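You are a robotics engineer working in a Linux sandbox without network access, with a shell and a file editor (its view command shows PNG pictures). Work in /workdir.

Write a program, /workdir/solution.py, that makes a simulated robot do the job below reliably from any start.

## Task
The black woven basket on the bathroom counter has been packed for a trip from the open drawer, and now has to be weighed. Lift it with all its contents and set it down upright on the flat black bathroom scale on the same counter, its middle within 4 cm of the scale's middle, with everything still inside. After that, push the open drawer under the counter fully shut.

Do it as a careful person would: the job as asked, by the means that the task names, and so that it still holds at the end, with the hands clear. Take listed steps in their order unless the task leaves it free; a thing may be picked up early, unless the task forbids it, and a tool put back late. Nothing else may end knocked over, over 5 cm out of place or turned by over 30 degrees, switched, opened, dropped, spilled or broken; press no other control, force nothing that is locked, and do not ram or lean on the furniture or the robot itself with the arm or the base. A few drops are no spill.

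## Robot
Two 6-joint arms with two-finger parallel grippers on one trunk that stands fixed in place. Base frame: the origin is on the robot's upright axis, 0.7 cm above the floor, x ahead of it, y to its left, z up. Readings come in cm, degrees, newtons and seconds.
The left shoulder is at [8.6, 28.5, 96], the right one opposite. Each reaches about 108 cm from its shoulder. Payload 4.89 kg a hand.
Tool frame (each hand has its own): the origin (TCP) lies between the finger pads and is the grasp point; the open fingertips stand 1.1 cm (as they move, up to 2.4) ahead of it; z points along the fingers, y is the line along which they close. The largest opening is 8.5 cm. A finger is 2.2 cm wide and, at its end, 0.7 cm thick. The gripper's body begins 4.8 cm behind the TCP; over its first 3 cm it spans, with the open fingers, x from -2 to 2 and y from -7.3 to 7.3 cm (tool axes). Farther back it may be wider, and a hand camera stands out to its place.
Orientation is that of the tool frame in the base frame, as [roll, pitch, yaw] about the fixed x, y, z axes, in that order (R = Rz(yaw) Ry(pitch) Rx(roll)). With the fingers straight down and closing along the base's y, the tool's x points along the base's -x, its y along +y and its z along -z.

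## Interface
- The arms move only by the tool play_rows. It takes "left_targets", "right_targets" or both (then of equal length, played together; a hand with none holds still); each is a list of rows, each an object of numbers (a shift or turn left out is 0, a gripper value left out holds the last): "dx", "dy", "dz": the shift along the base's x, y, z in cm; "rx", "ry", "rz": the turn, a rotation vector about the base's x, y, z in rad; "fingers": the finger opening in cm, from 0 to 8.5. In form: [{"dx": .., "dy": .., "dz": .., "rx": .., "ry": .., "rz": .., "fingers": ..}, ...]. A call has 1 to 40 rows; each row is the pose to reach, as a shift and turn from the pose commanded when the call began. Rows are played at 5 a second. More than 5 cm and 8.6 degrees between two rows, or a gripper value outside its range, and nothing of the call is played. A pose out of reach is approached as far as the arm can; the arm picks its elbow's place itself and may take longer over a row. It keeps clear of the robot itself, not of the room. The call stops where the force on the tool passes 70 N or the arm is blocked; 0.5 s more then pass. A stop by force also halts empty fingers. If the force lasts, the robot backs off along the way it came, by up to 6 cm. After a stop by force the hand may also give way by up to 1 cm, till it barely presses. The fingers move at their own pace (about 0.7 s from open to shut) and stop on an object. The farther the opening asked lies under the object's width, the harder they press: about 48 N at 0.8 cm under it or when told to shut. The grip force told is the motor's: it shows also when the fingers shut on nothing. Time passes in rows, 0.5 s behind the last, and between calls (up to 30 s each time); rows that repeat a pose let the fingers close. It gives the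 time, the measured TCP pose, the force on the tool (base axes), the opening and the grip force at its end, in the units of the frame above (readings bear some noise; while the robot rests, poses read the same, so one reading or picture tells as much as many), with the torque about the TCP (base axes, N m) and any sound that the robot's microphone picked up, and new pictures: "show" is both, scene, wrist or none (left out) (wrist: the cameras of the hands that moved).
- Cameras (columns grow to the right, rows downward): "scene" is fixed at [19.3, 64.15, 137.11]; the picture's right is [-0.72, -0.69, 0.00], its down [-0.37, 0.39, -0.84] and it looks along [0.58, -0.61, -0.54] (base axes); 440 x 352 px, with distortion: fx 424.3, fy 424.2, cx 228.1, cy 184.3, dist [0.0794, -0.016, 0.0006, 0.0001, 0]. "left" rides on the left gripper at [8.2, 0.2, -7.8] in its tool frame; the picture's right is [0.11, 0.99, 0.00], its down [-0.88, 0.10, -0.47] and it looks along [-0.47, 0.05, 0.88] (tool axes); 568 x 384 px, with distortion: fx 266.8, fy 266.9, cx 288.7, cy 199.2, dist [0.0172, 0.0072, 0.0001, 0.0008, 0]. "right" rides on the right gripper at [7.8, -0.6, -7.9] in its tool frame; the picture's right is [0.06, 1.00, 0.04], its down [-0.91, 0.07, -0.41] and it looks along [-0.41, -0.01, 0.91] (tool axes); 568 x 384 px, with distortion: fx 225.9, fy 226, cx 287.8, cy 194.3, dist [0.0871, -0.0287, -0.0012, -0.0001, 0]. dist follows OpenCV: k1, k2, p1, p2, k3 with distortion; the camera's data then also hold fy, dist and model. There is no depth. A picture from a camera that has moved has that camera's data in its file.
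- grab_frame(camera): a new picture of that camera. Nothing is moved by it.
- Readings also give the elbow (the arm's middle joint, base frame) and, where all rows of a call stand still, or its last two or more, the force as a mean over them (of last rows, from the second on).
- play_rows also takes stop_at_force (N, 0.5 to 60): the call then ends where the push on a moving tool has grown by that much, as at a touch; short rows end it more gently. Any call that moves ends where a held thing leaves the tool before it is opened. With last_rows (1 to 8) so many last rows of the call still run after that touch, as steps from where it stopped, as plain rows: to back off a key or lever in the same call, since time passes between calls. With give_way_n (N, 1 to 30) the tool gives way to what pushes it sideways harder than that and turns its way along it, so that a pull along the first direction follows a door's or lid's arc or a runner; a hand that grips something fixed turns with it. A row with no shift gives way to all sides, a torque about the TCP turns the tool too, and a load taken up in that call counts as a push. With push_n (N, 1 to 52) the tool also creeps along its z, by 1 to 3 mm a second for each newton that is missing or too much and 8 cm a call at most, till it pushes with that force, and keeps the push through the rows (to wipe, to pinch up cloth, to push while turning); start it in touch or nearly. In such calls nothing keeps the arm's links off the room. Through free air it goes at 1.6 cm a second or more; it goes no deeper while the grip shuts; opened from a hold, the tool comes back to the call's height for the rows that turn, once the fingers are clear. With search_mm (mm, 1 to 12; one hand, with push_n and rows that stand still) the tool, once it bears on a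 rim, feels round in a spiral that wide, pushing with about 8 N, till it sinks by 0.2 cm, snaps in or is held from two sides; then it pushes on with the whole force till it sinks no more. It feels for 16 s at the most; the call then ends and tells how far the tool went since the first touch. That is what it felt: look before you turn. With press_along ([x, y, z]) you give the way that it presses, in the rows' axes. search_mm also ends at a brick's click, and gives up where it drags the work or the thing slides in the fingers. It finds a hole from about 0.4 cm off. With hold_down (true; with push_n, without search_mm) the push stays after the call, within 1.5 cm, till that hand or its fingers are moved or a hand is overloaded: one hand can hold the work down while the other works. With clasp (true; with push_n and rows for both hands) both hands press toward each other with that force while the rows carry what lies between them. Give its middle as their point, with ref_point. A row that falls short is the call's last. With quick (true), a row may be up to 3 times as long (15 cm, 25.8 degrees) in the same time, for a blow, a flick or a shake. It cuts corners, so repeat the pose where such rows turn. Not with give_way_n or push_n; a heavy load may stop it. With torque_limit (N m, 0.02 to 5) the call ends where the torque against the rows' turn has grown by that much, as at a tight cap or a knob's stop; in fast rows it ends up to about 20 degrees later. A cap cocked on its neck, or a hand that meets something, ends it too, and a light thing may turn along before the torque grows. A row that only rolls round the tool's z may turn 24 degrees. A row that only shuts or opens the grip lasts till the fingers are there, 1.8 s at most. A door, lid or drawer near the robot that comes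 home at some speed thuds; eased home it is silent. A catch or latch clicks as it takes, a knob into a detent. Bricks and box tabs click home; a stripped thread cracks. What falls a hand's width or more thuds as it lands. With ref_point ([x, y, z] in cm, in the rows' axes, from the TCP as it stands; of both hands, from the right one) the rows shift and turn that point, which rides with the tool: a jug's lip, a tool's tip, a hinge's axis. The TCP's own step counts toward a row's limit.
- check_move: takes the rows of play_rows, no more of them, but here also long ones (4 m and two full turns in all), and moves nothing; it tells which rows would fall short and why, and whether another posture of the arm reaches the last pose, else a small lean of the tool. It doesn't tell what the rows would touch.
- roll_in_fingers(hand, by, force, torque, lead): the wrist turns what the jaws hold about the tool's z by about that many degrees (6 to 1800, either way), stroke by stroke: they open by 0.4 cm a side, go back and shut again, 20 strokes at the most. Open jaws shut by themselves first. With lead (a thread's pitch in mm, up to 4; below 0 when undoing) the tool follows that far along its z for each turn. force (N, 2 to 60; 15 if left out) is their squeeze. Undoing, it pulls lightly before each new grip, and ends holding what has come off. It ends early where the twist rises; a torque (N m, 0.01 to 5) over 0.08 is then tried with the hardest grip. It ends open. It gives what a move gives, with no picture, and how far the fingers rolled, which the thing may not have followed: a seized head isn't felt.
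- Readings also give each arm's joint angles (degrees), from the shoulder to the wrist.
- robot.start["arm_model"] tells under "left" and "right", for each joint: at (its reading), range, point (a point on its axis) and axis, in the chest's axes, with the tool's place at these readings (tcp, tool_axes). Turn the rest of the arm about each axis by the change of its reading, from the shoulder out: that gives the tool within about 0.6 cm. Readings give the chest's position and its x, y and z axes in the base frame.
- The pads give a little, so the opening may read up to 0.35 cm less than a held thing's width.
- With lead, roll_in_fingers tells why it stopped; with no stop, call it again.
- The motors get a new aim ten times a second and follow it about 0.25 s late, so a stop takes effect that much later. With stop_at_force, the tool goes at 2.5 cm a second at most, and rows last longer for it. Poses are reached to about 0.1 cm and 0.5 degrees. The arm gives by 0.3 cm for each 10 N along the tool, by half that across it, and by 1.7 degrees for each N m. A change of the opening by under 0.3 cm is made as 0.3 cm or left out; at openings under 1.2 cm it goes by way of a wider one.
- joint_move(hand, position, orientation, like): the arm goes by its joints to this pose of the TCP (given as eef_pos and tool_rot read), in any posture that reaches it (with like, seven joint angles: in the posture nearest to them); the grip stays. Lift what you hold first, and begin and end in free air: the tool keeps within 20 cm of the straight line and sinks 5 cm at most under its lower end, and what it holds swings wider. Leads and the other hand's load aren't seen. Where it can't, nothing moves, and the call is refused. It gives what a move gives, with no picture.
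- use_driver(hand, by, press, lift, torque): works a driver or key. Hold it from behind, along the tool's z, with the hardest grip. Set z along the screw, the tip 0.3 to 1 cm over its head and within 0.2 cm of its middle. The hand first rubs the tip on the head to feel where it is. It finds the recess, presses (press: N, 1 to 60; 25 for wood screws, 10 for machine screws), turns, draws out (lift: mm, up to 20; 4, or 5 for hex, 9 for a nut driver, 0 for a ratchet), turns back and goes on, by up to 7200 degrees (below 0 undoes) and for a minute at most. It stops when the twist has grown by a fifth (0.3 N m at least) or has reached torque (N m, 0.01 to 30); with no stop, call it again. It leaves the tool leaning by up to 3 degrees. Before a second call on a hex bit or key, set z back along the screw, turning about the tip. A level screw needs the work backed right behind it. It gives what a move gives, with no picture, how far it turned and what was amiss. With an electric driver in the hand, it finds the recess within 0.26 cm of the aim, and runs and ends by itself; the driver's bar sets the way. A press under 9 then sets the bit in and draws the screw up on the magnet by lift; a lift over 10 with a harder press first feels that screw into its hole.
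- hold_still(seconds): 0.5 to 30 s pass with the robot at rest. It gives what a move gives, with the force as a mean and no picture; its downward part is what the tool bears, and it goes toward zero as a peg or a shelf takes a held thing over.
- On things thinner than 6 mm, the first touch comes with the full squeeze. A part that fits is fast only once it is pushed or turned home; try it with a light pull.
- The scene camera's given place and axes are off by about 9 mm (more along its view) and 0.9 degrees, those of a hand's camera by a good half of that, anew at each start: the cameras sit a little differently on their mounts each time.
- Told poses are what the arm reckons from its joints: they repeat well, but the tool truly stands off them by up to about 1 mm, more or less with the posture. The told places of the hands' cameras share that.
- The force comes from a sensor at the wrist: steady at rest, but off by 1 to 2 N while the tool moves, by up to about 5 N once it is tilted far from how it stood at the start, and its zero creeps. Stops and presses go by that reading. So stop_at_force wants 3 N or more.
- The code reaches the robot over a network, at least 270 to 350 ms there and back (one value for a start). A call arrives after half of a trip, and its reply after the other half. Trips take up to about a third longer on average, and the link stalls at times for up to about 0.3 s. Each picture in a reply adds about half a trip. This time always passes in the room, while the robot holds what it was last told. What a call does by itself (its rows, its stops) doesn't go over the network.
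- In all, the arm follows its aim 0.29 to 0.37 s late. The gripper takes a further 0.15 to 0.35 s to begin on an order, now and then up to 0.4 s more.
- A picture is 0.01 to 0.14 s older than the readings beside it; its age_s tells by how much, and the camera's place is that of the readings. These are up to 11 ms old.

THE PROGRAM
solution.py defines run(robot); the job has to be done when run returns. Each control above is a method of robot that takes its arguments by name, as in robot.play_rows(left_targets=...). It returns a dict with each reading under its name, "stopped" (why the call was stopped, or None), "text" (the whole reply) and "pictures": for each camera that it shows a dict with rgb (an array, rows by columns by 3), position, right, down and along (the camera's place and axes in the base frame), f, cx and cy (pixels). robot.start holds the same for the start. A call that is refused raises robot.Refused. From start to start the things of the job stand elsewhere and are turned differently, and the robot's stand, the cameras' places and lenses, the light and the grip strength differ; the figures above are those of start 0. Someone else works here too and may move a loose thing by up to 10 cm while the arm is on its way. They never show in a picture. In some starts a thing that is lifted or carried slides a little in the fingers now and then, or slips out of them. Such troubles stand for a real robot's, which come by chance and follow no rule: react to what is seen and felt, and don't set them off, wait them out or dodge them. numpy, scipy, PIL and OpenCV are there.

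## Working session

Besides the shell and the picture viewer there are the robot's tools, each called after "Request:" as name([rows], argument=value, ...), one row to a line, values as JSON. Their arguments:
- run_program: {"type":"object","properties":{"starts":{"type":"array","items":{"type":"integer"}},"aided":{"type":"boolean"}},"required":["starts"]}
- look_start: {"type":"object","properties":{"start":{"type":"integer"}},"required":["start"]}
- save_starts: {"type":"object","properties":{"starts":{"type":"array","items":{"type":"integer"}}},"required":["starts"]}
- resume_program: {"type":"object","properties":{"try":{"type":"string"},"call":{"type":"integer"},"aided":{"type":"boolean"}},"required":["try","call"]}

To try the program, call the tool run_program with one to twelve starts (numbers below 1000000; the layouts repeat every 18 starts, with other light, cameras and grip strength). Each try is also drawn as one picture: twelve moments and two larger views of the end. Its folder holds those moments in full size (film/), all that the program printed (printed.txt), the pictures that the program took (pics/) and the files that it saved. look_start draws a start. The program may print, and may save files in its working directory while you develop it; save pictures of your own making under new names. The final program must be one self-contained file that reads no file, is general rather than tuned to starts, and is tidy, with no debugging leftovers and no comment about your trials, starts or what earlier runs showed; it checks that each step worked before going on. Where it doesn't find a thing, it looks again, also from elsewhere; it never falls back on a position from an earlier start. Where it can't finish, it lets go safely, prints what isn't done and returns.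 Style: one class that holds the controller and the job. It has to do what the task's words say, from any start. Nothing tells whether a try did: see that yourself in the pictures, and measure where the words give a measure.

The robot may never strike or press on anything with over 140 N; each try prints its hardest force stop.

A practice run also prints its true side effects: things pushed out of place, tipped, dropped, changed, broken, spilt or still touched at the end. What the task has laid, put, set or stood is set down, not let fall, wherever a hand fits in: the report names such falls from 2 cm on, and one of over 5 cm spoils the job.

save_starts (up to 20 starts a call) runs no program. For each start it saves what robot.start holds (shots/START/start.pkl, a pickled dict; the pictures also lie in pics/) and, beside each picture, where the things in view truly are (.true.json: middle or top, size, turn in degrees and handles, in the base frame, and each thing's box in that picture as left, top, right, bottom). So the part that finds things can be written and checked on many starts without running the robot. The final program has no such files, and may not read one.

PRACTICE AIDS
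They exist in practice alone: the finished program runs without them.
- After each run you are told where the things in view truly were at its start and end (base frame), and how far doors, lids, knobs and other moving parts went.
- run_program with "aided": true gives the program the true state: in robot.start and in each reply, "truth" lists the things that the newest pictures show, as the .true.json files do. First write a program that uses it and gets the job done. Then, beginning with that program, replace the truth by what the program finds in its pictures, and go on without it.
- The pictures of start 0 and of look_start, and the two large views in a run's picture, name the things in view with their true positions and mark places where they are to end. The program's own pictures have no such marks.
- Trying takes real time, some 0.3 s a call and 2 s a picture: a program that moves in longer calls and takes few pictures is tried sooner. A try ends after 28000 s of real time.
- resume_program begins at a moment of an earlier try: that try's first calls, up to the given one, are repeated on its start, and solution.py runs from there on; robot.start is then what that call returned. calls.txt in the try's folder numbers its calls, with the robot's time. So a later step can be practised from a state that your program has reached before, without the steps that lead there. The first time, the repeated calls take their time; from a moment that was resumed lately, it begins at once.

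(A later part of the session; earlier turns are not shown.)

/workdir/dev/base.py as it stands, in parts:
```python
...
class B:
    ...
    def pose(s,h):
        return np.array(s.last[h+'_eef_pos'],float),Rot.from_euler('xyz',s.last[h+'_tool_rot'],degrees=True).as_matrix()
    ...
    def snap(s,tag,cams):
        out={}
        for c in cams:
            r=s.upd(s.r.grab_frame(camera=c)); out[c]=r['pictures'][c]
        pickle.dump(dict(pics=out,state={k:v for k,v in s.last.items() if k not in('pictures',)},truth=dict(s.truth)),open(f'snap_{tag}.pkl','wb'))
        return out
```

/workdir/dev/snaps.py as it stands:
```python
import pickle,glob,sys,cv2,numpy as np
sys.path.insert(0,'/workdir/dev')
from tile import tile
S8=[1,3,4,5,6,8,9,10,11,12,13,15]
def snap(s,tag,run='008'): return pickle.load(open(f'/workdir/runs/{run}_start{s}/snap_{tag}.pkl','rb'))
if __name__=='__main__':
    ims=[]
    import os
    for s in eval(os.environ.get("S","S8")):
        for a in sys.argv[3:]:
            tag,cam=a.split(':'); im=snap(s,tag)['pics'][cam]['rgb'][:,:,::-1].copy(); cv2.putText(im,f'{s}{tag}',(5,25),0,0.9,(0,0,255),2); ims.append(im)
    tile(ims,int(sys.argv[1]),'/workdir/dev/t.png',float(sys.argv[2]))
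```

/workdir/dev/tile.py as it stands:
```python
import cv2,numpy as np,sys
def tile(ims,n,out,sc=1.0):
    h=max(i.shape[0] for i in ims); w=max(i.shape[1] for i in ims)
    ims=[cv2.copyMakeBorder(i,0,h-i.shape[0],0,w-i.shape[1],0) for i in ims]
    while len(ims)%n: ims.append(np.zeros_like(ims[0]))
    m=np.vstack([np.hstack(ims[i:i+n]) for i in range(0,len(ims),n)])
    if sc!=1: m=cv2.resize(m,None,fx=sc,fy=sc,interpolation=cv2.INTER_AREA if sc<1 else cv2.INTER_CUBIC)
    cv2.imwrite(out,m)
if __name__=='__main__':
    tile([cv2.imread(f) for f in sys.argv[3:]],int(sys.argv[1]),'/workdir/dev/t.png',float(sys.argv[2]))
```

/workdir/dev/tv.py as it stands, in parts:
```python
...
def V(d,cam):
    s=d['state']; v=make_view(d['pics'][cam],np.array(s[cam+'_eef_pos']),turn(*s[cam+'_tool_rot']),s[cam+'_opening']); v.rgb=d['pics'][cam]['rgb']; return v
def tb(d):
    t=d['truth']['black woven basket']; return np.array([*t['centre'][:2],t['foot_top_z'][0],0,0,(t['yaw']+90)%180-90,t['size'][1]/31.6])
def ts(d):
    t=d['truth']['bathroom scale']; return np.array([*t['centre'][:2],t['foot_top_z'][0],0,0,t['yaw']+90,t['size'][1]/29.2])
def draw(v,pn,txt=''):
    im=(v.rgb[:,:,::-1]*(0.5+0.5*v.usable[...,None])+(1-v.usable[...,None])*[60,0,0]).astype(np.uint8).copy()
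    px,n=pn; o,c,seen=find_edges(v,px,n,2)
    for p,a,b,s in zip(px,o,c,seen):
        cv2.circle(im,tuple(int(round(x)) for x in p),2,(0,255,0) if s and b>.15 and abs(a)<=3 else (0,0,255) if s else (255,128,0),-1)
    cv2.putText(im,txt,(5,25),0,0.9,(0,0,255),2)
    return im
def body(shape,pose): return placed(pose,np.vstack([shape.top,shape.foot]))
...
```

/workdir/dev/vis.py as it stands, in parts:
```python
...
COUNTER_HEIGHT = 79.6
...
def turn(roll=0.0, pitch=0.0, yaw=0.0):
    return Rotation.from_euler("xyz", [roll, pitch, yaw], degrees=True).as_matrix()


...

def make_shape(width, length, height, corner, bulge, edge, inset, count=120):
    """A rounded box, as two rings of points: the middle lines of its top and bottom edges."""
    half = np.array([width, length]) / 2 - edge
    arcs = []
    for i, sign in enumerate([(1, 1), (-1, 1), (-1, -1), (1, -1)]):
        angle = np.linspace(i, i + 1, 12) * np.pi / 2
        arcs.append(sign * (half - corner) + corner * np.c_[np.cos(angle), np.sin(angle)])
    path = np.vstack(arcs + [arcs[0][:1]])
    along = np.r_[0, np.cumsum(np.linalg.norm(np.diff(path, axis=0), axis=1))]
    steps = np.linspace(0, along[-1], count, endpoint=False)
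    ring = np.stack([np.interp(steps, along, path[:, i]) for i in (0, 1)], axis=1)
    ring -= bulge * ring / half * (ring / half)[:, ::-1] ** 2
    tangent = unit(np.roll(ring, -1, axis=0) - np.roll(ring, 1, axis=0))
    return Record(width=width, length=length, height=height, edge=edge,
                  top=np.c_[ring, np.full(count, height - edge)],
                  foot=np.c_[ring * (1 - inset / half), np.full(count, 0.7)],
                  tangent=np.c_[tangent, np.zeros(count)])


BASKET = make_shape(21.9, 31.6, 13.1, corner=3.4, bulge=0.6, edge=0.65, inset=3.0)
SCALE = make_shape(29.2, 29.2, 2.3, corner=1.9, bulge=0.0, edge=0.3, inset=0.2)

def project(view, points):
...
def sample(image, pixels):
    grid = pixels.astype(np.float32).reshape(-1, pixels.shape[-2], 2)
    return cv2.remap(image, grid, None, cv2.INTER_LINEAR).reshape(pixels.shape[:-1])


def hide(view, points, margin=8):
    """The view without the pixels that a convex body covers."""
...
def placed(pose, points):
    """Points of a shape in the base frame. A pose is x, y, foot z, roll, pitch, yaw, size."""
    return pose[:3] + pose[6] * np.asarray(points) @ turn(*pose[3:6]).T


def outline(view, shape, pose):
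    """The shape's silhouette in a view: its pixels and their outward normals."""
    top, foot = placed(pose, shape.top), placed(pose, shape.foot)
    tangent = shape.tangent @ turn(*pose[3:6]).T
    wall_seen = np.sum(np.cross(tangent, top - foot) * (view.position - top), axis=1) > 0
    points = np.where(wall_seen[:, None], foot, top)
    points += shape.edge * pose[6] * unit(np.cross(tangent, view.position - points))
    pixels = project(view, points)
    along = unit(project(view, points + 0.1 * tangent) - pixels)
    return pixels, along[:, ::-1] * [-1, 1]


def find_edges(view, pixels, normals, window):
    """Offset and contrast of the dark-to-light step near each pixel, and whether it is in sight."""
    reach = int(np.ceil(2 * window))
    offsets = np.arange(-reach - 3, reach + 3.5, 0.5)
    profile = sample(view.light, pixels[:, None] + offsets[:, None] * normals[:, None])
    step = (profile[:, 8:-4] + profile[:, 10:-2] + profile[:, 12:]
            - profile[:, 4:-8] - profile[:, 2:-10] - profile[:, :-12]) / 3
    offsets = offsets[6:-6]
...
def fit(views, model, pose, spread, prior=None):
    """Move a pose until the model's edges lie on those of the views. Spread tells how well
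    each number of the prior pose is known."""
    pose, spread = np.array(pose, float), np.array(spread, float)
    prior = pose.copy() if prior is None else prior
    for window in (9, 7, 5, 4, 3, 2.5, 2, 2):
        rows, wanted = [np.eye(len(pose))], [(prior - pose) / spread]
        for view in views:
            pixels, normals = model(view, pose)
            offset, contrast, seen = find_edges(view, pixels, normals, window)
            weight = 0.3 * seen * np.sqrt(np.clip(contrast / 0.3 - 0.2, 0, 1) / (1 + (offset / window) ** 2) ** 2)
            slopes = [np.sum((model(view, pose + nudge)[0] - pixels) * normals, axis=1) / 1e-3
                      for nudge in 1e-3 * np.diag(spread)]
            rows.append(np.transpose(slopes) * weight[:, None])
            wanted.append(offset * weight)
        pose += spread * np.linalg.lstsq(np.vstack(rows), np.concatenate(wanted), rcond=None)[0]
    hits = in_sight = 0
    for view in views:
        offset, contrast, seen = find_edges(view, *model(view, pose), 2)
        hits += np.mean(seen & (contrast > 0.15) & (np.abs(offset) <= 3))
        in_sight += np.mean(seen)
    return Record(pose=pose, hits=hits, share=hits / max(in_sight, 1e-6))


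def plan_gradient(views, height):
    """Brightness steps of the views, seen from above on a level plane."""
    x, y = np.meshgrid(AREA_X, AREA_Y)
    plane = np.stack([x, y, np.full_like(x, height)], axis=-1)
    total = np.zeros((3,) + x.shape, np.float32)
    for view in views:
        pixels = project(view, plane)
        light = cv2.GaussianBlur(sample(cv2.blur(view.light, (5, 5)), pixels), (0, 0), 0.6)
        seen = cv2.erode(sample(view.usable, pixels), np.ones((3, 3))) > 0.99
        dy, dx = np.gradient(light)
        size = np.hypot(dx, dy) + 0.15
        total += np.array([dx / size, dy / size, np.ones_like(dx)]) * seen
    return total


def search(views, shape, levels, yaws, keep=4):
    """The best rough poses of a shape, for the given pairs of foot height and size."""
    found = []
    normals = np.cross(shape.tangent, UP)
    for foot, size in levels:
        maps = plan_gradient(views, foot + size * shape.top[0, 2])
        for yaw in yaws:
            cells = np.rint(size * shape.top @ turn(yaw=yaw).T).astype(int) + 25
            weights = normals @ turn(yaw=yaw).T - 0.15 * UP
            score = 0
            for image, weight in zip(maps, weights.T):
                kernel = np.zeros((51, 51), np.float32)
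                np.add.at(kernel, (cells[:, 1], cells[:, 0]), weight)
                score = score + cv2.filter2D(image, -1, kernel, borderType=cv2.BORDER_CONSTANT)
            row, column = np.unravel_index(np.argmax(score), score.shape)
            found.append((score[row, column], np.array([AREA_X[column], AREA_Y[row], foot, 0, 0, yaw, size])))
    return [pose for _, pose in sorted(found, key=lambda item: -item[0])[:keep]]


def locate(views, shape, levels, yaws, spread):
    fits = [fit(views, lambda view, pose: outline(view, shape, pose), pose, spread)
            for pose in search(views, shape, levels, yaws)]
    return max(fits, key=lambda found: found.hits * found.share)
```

View /workdir/dev/t.png

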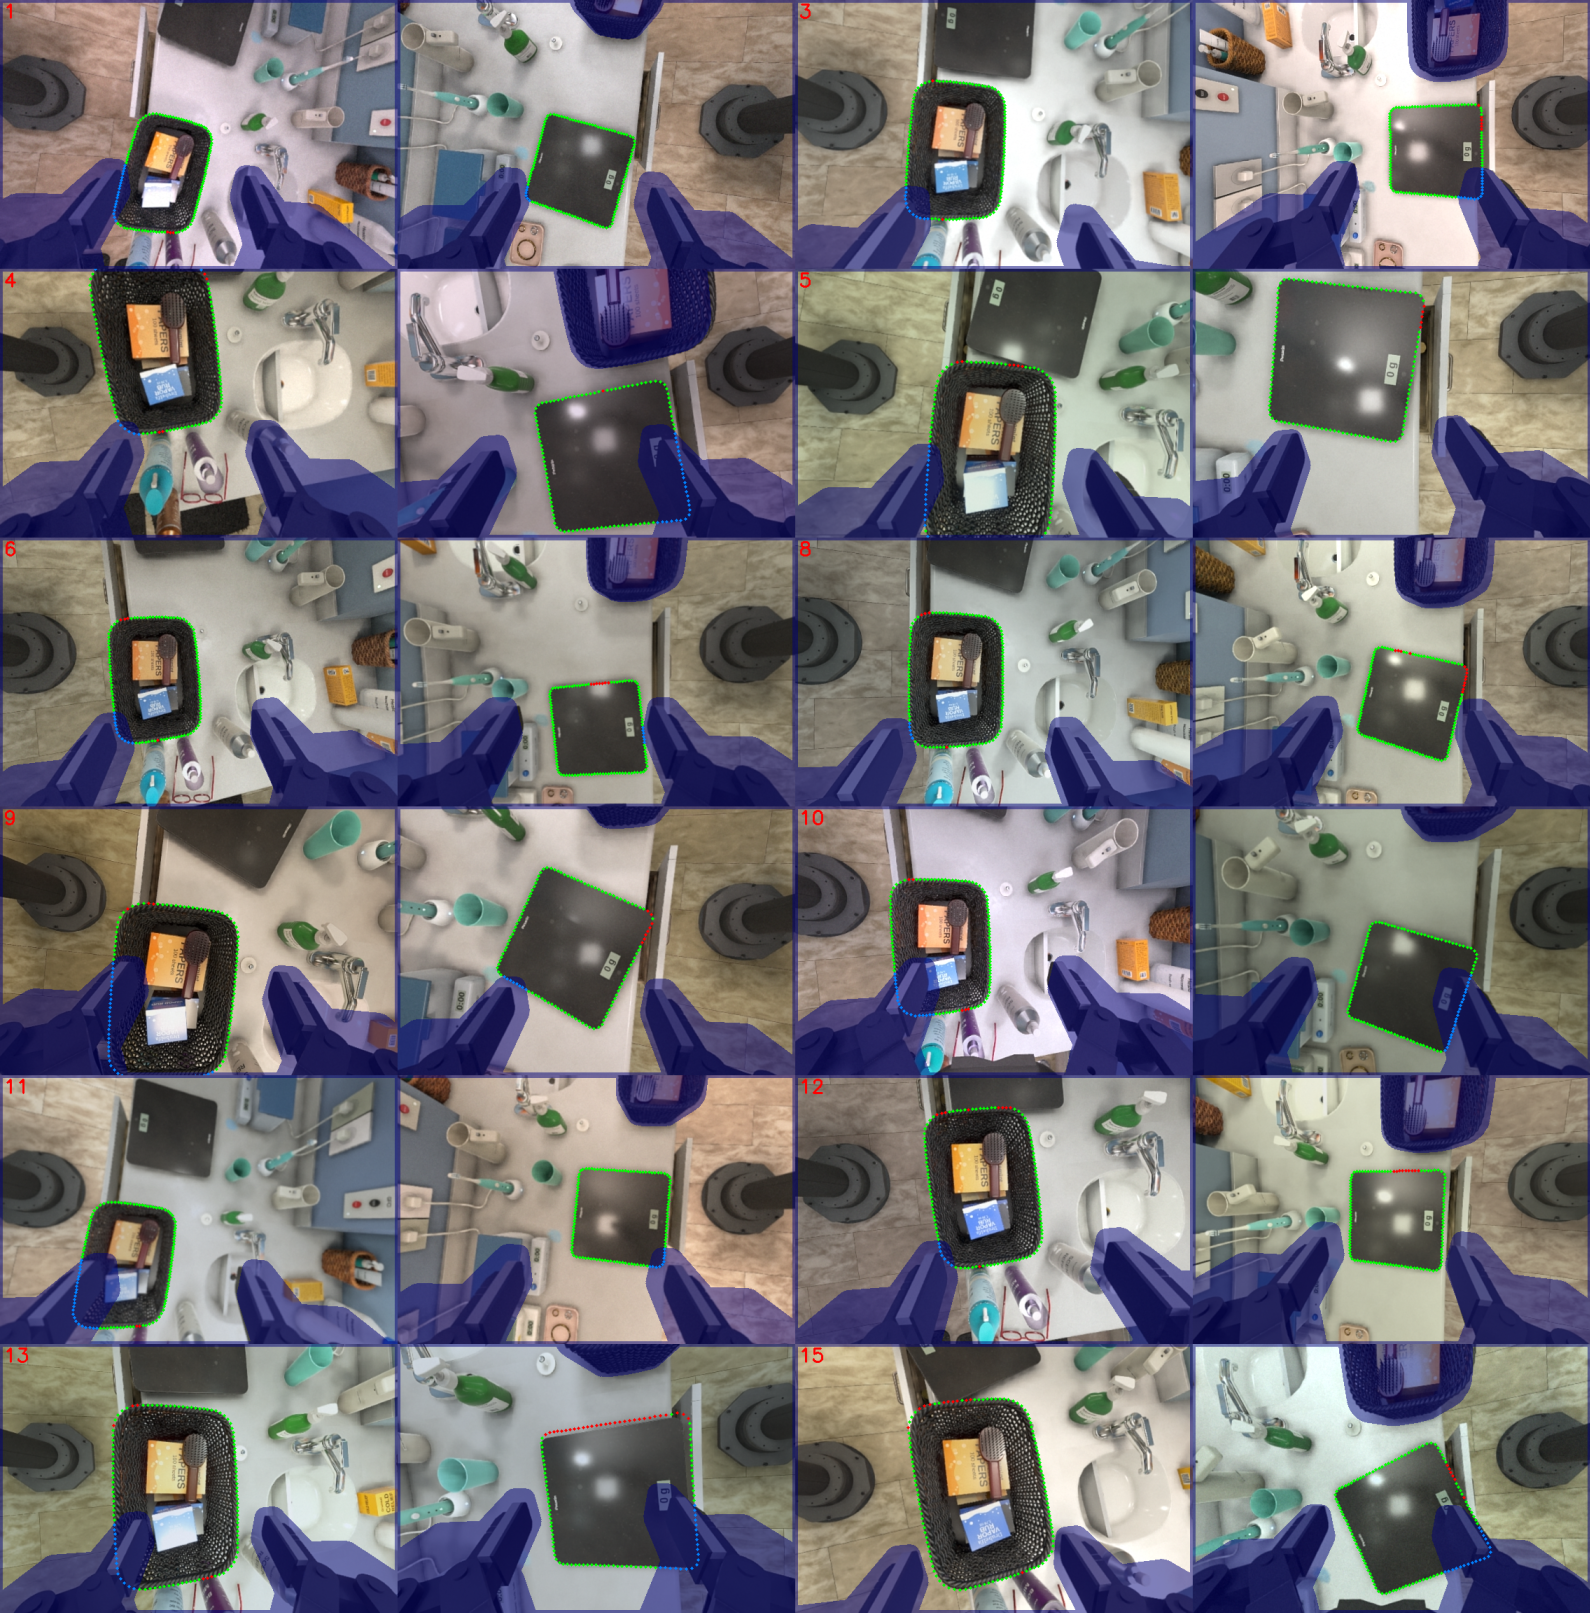

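```bash
cd /workdir/dev && cat > tv2.py <<'EOF'
from tv import *
ims=[]
LV=[(COUNTER_HEIGHT*k,k) for k in np.arange(0.88,1.16,0.015)]
def sh(f,t): 
    e=f.pose-t; return '[%5.2f %5.2f %5.2f %4.1f %5.3f] %.2f %.2f |'%(e[0],e[1],e[2],e[5],e[6],f.hits,f.share)
for s in S8:
    A,B,C,D,Db,G,I=[snap(s,t) for t in 'A B C D0 D0b G I'.split()]
    f=locate([V(A,'right'),V(B,'right')],BASKET,LV,np.arange(-40,41,5),[10,10,3,.1,.1,10,.03]); z,k=f.pose[2],f.pose[6]
    g=locate([hide(V(x,'left'),body(BASKET,f.pose)) for x in (A,B)],SCALE,[(z,k)],np.arange(-45,45,4),[10,10,1,.1,.1,10,.003])
    out=[]
    for d in (C,D,Db):
        v=V(d,'left'); h=locate([v],BASKET,[(z+dz,k) for dz in(-1,0,1)],np.arange(-40,41,4),[10,10,1,.1,.1,10,.003]); out.append(sh(h,tb(d)))
        if d is D: ims.append(draw(v,outline(v,BASKET,h.pose),str(s)))
    print('%2d'%s,*out)
    out=[sh(g,ts(A))]
    vs=[hide(V(G,c),body(BASKET,tb(G)),12) for c in ('left','right')]
    h=locate(vs,SCALE,[(g.pose[2],k)],np.arange(-45,45,4),[10,10,.5,.1,.1,10,.001]); out.append(sh(h,ts(G)))
    ims+=[draw(v,outline(v,SCALE,h.pose)) for v in vs]
    v=V(I,'left'); h=locate([v],BASKET,[(z+2.3,k)],np.arange(-40,41,4),[10,10,1,.1,.1,10,.003]); out.append(sh(h,tb(I)))
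    vs=[hide(V(I,c),body(BASKET,h.pose),12) for c in ('left',)]
    h=locate(vs,SCALE,[(g.pose[2],k)],np.arange(-45,45,4),[10,10,.5,.1,.1,10,.001]); out.append(sh(h,ts(G)))
    ims+=[draw(v,outline(v,SCALE,h.pose)) for v in vs]
    print('  ',*out)
tile(ims[:24],4,'/workdir/dev/t.png',0.7)
EOF
python3 tv2.py
```

```text
 1 [-0.15  0.44  0.32 -0.2 0.003] 0.88 0.97 | [-0.13  0.28  0.60 -0.3 0.003] 0.62 0.87 | [ 0.43  1.60 -1.18 -0.9 0.003] 0.42 0.78 |
   [ 0.14  0.59  0.01 -0.6 0.002] 1.95 1.00 | [-0.11  0.01 -0.44 -0.7 0.003] 0.49 0.79 | [-0.08  0.40  0.36 -0.1 0.003] 0.87 0.93 | [-6.21 -14.13  0.03  9.8 0.003] 0.27 0.43 |
 3 [-0.42 -1.02  0.15 -0.1 0.007] 0.88 0.95 | [ 0.79 -1.29 -0.81 -0.4 0.007] 0.70 0.82 | [-0.37  0.76  0.08 -1.1 0.007] 0.54 0.79 |
   [-0.20 -1.15 -0.34  0.0 0.006] 1.78 0.96 | [-2.09  0.40 -0.09  0.0 0.007] 0.48 0.59 | [-0.24 -1.05 -0.09 -0.5 0.007] 0.91 0.91 | [-2.77 -1.05 -0.35  0.1 0.007] 0.26 0.97 |
 4 [-0.74  0.01  0.86  0.0 0.002] 0.86 0.94 | [-0.54  1.34  0.15 -1.2 0.002] 0.39 0.78 | [-0.04 -0.95 -0.89 -0.3 0.002] 0.21 1.00 |
   [-0.61 -0.05  0.54 -0.3 0.001] 1.63 0.95 | [-0.39  0.09  0.69 -0.7 0.001] 0.68 0.91 | [-0.45  0.28  0.23 -0.6 0.003] 0.84 0.94 | [-5.19 -0.96  0.55 -2.9 0.001] 0.28 0.83 |
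 5 [-0.05 -0.58  0.27  1.5 0.010] 0.66 0.92 | [-0.82 -3.23  0.71 14.2 0.011] 0.15 0.41 | [ 0.25  3.93 -0.41  0.9 0.011] 0.15 0.75 |
   [ 0.29 -0.62 -0.18  1.2 0.008] 1.29 0.86 | [-4.27  0.68 -0.19  9.9 0.009] 0.57 0.76 | [ 0.22 -0.53 -0.11  1.5 0.010] 0.72 0.96 | [-4.54  1.73 -0.21 10.0 0.009] 0.25 0.91 |
 6 [ 0.10 -0.23 -0.86  0.6 0.001] 0.88 0.95 | [ 0.21  0.00 -0.94  0.2 0.002] 0.72 0.94 | [ 0.72  2.85 -0.92 -4.5 0.002] 0.23 0.63 |
   [ 0.08 -0.17 -1.35 -0.1 0.001] 1.88 0.97 | [-0.38  0.55 -1.20  2.6 0.002] 0.57 0.72 | [ 0.22 -0.01 -1.10  0.6 0.001] 0.91 0.92 | [ 0.30 -0.24 -1.35 -0.4 0.002] 0.24 1.00 |
 8 [ 0.00 -0.47  0.63  0.1 0.003] 0.88 0.95 | [-0.14 -0.33  0.66 -1.1 0.004] 0.62 0.88 | [-0.14  0.53  0.25 -1.4 0.004] 0.37 0.77 |
   [ 0.61 -0.72  0.02 -0.4 0.004] 1.80 0.90 | [-0.84 -0.52 -0.17 -2.3 0.004] 0.49 0.67 | [ 0.27 -0.47  0.24 -0.6 0.004] 0.88 0.88 | [-4.27 -5.58  0.02 11.8 0.004] 0.26 0.76 |
 9 [ 0.33 -0.06  0.46 -0.4 0.009] 0.80 0.89 | [ 0.21  0.83  0.77 -1.3 0.009] 0.61 0.90 | [ 0.67  2.43 -0.20 -2.9 0.009] 0.23 0.65 |
   [ 0.56 -0.18 -0.00 -0.2 0.008] 1.65 0.91 | [ 0.24 -0.40 -0.29  0.2 0.009] 0.39 0.62 | [ 0.49 -0.56 -0.29  0.2 0.009] 0.88 0.95 | [-5.23 -3.29 -0.00 19.6 0.009] 0.26 0.82 |
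10 [-0.46 -0.07 -0.11 -0.3 0.003] 0.88 0.93 | [-0.37 -0.52  0.43 -0.2 0.003] 0.54 0.86 | [-0.05  2.47 -1.64 -1.3 0.003] 0.28 0.94 |
   [-0.39 -0.51  0.08  0.4 0.003] 1.66 0.96 | [-0.48 -0.61  0.24 -0.3 0.003] 0.48 0.73 | [-0.01 -0.10 -0.20  0.7 0.003] 0.93 0.93 | [-5.01 -14.33  0.08 14.0 0.003] 0.23 0.78 |
11 [-0.69  0.25  0.70  0.1 -0.001] 0.86 0.94 | [-0.50  0.01  0.64 -0.1 -0.001] 0.59 0.85 | [-0.41  0.80  0.77 -0.6 -0.001] 0.31 0.95 |
   [-0.55  0.07  0.24 -0.3 -0.000] 1.85 0.97 | [-0.51  0.27  0.59  0.3 -0.000] 0.67 0.89 | [-0.56  0.13  0.49  0.1 -0.001] 0.92 0.92 | [-5.13 -4.45  0.24  0.1 -0.000] 0.26 0.79 |
12 [ 0.65  0.29  0.19  0.8 0.005] 0.82 0.92 | [ 0.37  0.47  0.46 -0.6 0.005] 0.62 0.76 | [ 0.59 -5.22  0.51  1.9 0.005] 0.39 0.89 |
   [ 0.87  0.40 -0.33  0.6 0.007] 1.87 0.93 | [ 0.52  0.75  0.28  1.5 0.008] 0.68 0.91 | [ 0.68  0.23  0.09  0.1 0.005] 0.94 0.94 | [-3.97  0.16 -0.33  0.5 0.008] 0.25 0.86 |
13 [-0.78 -0.17  1.32  0.3 0.001] 0.72 0.91 | [-0.36 -1.36  1.10  1.4 0.001] 0.47 0.84 | [-0.53  2.26  0.77 -1.1 0.001] 0.23 0.97 |
   [-0.76 -0.32  1.07  0.6 0.003] 1.34 0.86 | [-0.51  0.16  0.92 -0.2 0.003] 0.91 0.60 | [-0.43  0.14  0.46  0.3 0.001] 0.82 0.92 | [-2.58 -0.75  1.06 -2.0 0.003] 0.26 0.91 |
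15 [-0.41 -0.87 -0.01 -0.2 0.009] 0.83 0.91 | [-0.10 -0.08 -0.29 -1.3 0.009] 0.60 0.83 | [-0.10  1.47 -0.68 -1.9 0.009] 0.29 0.90 |
   [-0.43 -0.92 -0.35  0.4 0.009] 1.74 0.95 | [-0.14  0.63  0.80  0.1 0.010] 0.60 0.77 | [-0.34 -0.83 -0.21  0.3 0.010] 0.81 0.88 | [-0.72 -4.34 -0.36 -17.9 0.010] 0.19 0.61 |
```

View /workdir/dev/t.png

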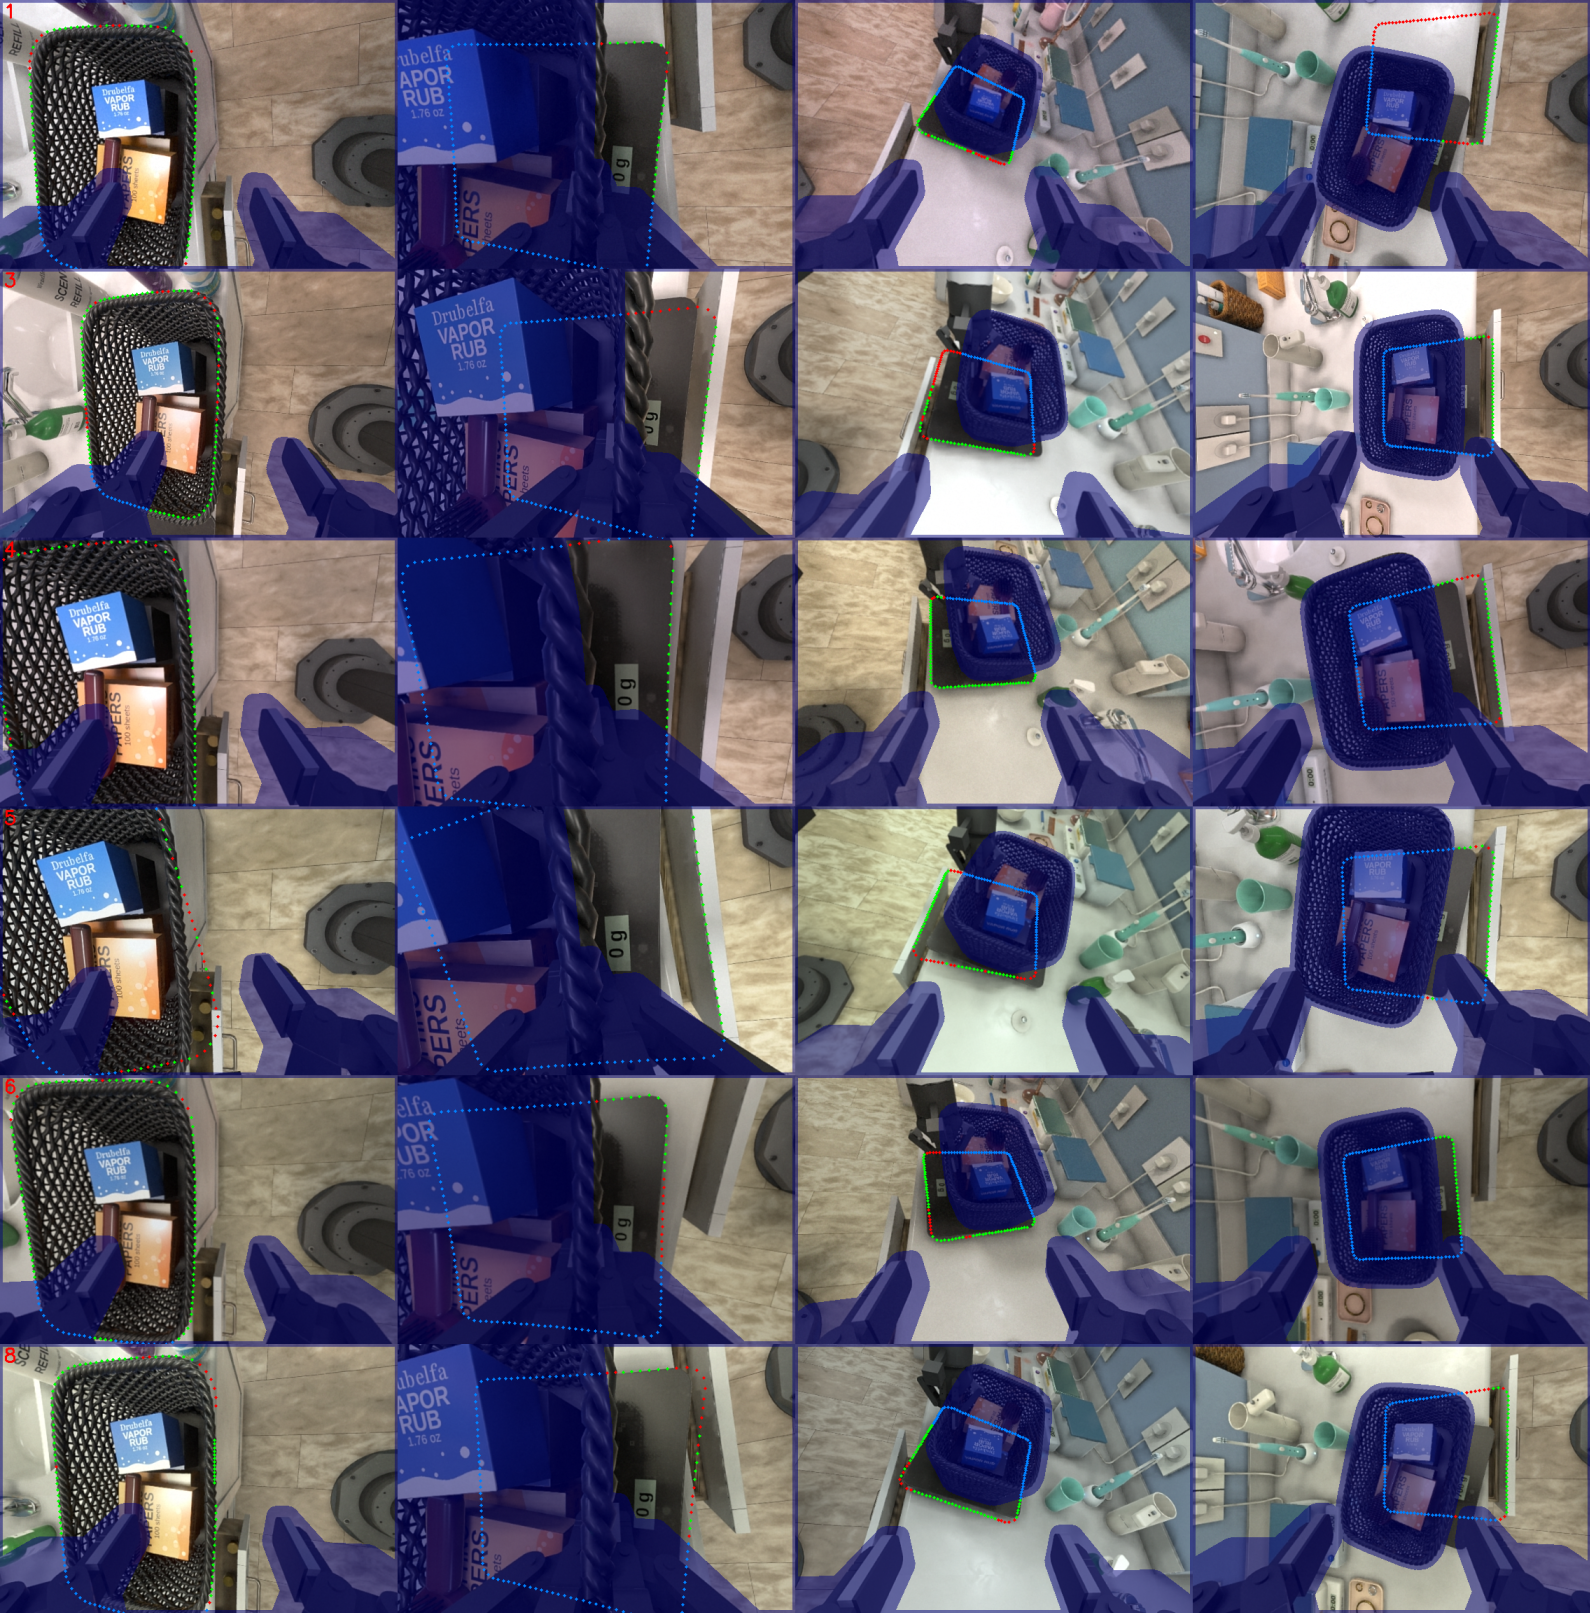

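```bash
cd /workdir/dev && python3 - <<'EOF'
s=open('vis.py').read()
s=s.replace("def make_shape(width, length, height, corner, bulge, edge, inset, count=120):","def make_shape(width, length, height, corner, bulge, edge, inset, holes, band, count=120):")
s=s.replace("edge=edge,\n","edge=edge, holes=holes,\n                  dark=np.vstack([np.c_[ring * (1 - d / half), np.full(count, height - edge)] for d in band]),\n")
s=s.replace("edge=0.65, inset=3.0)","edge=0.65, inset=3.0, holes=0.9, band=(0.3, 1.0))").replace("edge=0.3, inset=0.2)","edge=0.3, inset=0.2, holes=0.0, band=(1, 2, 3, 4))")
s=s.replace("BASKET = make_shape(21.9, 31.6,","BASKET = make_shape(22.0, 31.75,")
a=s.index("    hits = in_sight = 0"); b=s.index("def plan_gradient")
s=s[:a]+'''    return pose


def judge(views, shape, pose):
    """How much of the outline is in sight, and how well edges and darkness bear it out."""
    in_sight = hits = score = 0.0
    for view in views:
        offset, contrast, seen = find_edges(view, *outline(view, shape, pose), 3)
        hit = seen * np.exp(-0.5 * (offset / 4) ** 2)
        inside = project(view, placed(pose, shape.dark))
        in_sight += np.mean(seen)
        hits += np.mean(hit * (contrast > 0.15))
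        score += np.mean(hit * contrast / 0.6 - 0.25 * seen)
        score -= np.mean(brightness(sample(view.light, inside)) * sample(view.usable, inside))
    return Record(pose=pose, in_sight=in_sight, share=hits / max(in_sight, 1e-6), score=score)


def brightness(light):
    return np.clip((light + 0.6) / 0.4, 0, 1)


'''+s[b:]
s=s.replace("total = np.zeros((3,)","total = np.zeros((4,)").replace("np.ones_like(dx)]) * seen","np.ones_like(dx), brightness(light)]) * seen").replace("np.hypot(dx, dy) + 0.15","np.hypot(dx, dy) + 0.2")
a=s.index("            cells = np.rint"); b=s.index("            row, column = np.unr")
s=s[:a]+'''            rotation = turn(yaw=yaw)
            facing = normals @ rotation.T
            terms = [(shape.top, facing[:, 0]), (shape.top, facing[:, 1]), (shape.top, -0.15),
                     (shape.dark, -0.6 * len(shape.top) / len(shape.dark))]
            score = 0
            for image, (points, weight) in zip(maps, terms):
                cells = np.rint(size * points @ rotation.T).astype(int) + 25
                kernel = np.zeros((51, 51), np.float32)
                np.add.at(kernel, (cells[:, 1], cells[:, 0]), weight)
                score = score + cv2.filter2D(image, -1, kernel, borderType=cv2.BORDER_CONSTANT)
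'''+s[b:]
a=s.index("def locate")
s=s[:a]+'''def without_holes(view, shape, foot):
    """The view without light specks of the size of the gaps in a weave."""
    distance = max(view.position[2] - foot - shape.height / 2, 15.0)
    radius = int(round(view.focal[0] * shape.holes / distance / 2))
    disc = cv2.getStructuringElement(cv2.MORPH_ELLIPSE, (2 * radius + 1,) * 2)
    return Record(**{**vars(view), "light": cv2.morphologyEx(view.light, cv2.MORPH_OPEN, disc)})


def locate(views, shape, levels, yaws, spread, guesses=()):
    views = [without_holes(view, shape, np.mean([foot for foot, _ in levels])) for view in views]
    fits = [fit(views, lambda view, pose: outline(view, shape, pose), pose, spread)
            for pose in [*guesses, *search(views, shape, levels, yaws)]]
    return max((judge(views, shape, pose) for pose in fits), key=lambda found: found.score)
'''
open('vis.py','w').write(s)
for f in ('tv.py','tv2.py'):
    t=open(f).read().replace('.hits','.score'); open(f,'w').write(t)
EOF
python3 tv2.py
```

```text
 1 [-0.11  0.47  0.35 -0.2 -0.003] 0.55 0.94 | [-0.13  0.29  0.68 -0.4 -0.002] 0.38 0.84 | [ 0.32  1.29 -0.71 -1.0 -0.002] 0.12 0.56 |
   [ 0.10  0.59  0.22 -0.5 -0.002] 1.08 1.00 | [-0.13  0.05 -0.13 -0.7 -0.002] 0.26 0.86 | [-0.09  0.39  0.41 -0.1 -0.002] 0.51 0.87 | [ 0.02  0.51  0.25 -0.2 -0.002] 0.13 0.96 |
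 3 [-0.40 -1.00  0.23  0.0 -0.000] 0.56 0.94 | [-0.27 -1.02 -0.00 -0.3 -0.000] 0.33 0.81 | [-0.55 -0.10  0.23  0.8 -0.000] 0.28 0.79 |
   [-0.19 -1.12 -0.03 -0.0 -0.001] 0.48 0.95 | [-0.28  0.26  0.22  0.6 -0.001] 0.23 0.78 | [-0.28 -1.04  0.08 -0.4 -0.001] 0.57 0.89 | [-2.83 -1.07 -0.03  0.1 -0.001] 0.17 0.95 |
 4 [-0.71  0.00  0.83  0.1 -0.002] 0.50 0.91 | [-0.40  0.32  0.12 -0.8 -0.002] 0.17 0.94 | [ 0.50 -4.82 -0.90  0.8 -0.002] 0.10 0.91 |
   [-0.62 -0.05  0.68 -0.4 -0.003] 0.83 0.95 | [-0.41 -0.04  0.85 -0.6 -0.003] 0.38 0.89 | [-0.73 -0.11  0.79  0.1 -0.001] 0.52 0.89 | [-5.55  2.63  0.67 -2.9 -0.003] 0.11 0.78 |
 5 [-0.05 -0.63  0.38  1.6 0.004] 0.38 0.91 | [-1.39  2.80  0.82  7.0 0.004] 0.05 0.44 | [-0.12 -5.47 -0.37  2.3 0.004] 0.08 0.84 |
   [ 0.22 -0.58  0.07  1.3 0.002] 0.23 0.88 | [ 0.17  0.63  0.18  1.0 0.003] 0.12 0.71 | [ 0.20 -0.53 -0.03  1.2 0.004] 0.38 0.90 | [-4.58  1.69  0.01  9.9 0.003] 0.09 0.90 |
 6 [ 0.13 -0.21 -0.81  0.6 -0.005] 0.54 0.93 | [ 0.22  0.01 -0.87  0.1 -0.004] 0.42 0.90 | [ 0.29  1.77 -0.95 -0.8 -0.004] 0.13 0.92 |
   [ 0.05 -0.21 -1.10 -0.2 -0.004] 0.84 0.98 | [-0.58  0.44 -0.68  1.1 -0.004] 0.24 0.71 | [ 0.20 -0.03 -1.02  0.4 -0.005] 0.55 0.89 | [ 0.25 -0.25 -1.10 -0.5 -0.004] 0.10 1.00 |
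 8 [ 0.05 -0.47  0.61  0.1 -0.002] 0.54 0.94 | [-0.16 -0.32  0.76 -1.1 -0.002] 0.30 0.82 | [-0.58 -0.11  0.75  4.0 -0.002] 0.15 0.73 |
   [ 0.57 -0.71  0.25 -0.3 -0.001] 0.35 0.91 | [ 0.18 -0.25  1.04 -2.0 -0.002] 0.12 0.73 | [ 0.23 -0.46  0.33 -0.8 -0.002] 0.53 0.85 | [-4.32  1.58  0.20 12.2 -0.002] 0.06 0.76 |
 9 [ 0.37 -0.06  0.49 -0.4 0.003] 0.51 0.90 | [ 0.19  0.89  0.83 -1.0 0.004] 0.32 0.88 | [ 0.82  0.82 -1.36 -1.7 0.003] 0.07 0.75 |
   [ 0.50 -0.15  0.17 -0.2 0.003] 0.76 0.92 | [ 0.15 -0.44 -0.24  0.1 0.004] 0.09 0.67 | [ 0.49 -0.22  0.32 -0.5 0.004] 0.52 0.93 | [-4.60  3.73  0.20 19.5 0.004] 0.11 0.80 |
10 [-0.56 -0.38  0.66  0.1 -0.005] 0.48 0.90 | [-0.37 -0.26  0.39 -1.4 -0.005] 0.30 0.85 | [ 0.10  0.88 -2.09 -1.1 -0.005] 0.11 0.75 |
   [-0.39 -0.55  0.38  0.5 -0.004] 0.38 0.96 | [-0.60  0.61  0.29  0.3 -0.005] 0.22 0.69 | [-0.04 -0.10 -0.05  0.5 -0.005] 0.50 0.86 | [-1.45 -2.36  0.34 -11.1 -0.005] 0.03 0.59 |
11 [-0.68  0.25  0.76  0.2 -0.007] 0.50 0.92 | [-0.44 -0.23  0.22 -0.2 -0.007] 0.25 0.79 | [-0.31  0.49  0.15 -0.9 -0.007] 0.14 0.82 |
   [-0.56  0.11  0.50 -0.3 -0.006] 0.48 0.96 | [-0.59  0.18  0.65  0.2 -0.006] 0.37 0.88 | [-0.57  0.13  0.58  0.3 -0.007] 0.53 0.87 | [-4.92  0.39  0.50  0.1 -0.006] 0.06 0.86 |
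12 [ 0.69  0.26  0.19  0.9 -0.000] 0.45 0.92 | [ 0.43  0.42  0.47 -0.2 -0.000] 0.34 0.81 | [ 0.22  2.29  0.58 -0.7 -0.000] 0.20 0.74 |
   [ 0.83  0.40 -0.13  0.6 0.002] 0.58 0.93 | [ 0.45  0.66  0.33  1.5 0.003] 0.31 0.90 | [ 0.68  0.22  0.15  0.2 -0.000] 0.57 0.90 | [-4.03  0.13 -0.13  0.5 0.003] 0.02 0.85 |
13 [-0.77 -0.17  1.39  0.3 -0.006] 0.48 0.90 | [-0.65 -1.94  1.39  0.2 -0.006] 0.27 0.88 | [-0.56 -0.88  0.88 -0.3 -0.006] 0.13 0.90 |
   [-1.06 -0.36  1.84  0.4 -0.003] 0.53 0.84 | [-1.26 -18.22  1.79 -2.5 -0.003] 0.01 0.52 | [-0.86 -0.30  1.18  0.4 -0.005] 0.49 0.89 | [-2.54 -0.52  1.84 -2.0 -0.003] 0.16 0.92 |
15 [-0.36 -0.87 -0.02 -0.2 0.003] 0.50 0.90 | [-0.18 -0.00 -0.05 -0.7 0.003] 0.27 0.85 | [-0.08  1.59 -0.67 -2.1 0.003] 0.14 0.85 |
   [-0.44 -0.92 -0.15  0.3 0.003] 0.93 0.95 | [-0.04  0.32  1.34  0.3 0.004] 0.31 0.81 | [-0.32 -0.83 -0.15  0.2 0.003] 0.51 0.86 | [-0.94 -2.46 -0.21 -5.8 0.004] 0.11 0.68 |
```

```bash
cd /workdir/dev && sed -i 's/^for s in S8:/import os\nfor s in eval(os.environ.get("S","S8")):/' tv2.py && sed -i 's/^tile(ims\[:24\],4.*/tile([m for i,m in enumerate(ims[:24]) if i%4<3],3,"\/workdir\/dev\/t.png",0.9)/' tv2.py && S="[5,13,9]" python3 tv2.py >/dev/null
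```

```text
(no output)
```

View /workdir/dev/t.png

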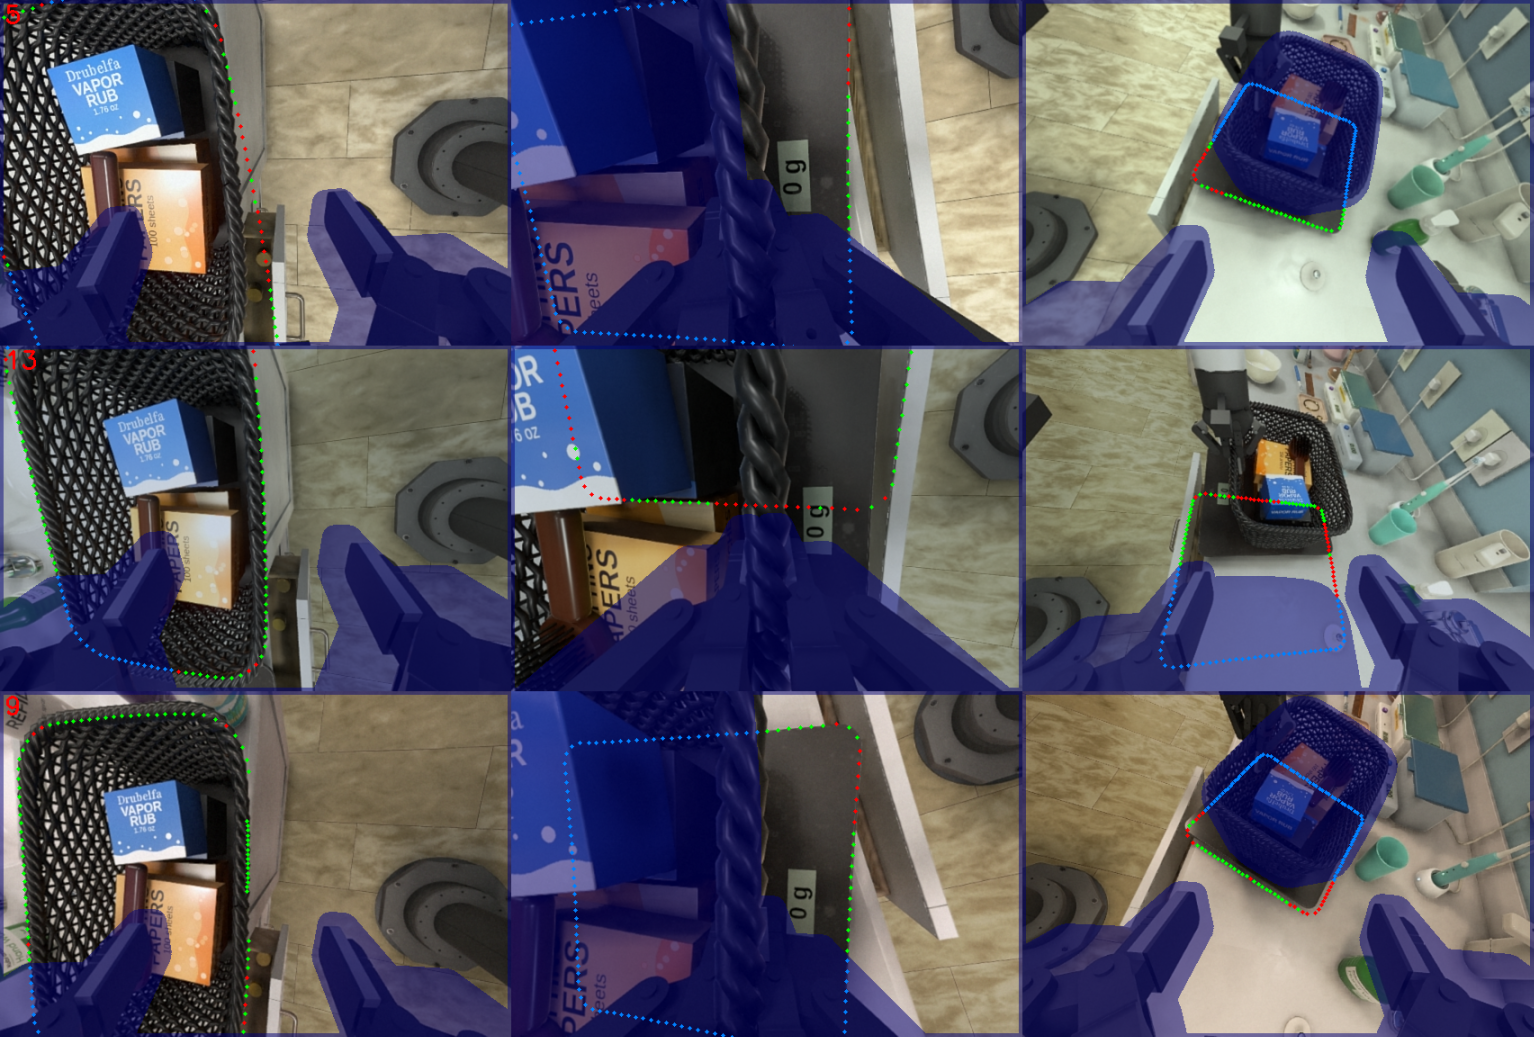

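```bash
cd /workdir && python3 dev/snaps.py 4 0.7 J0:left J1:left
```

```text
(no output)
```

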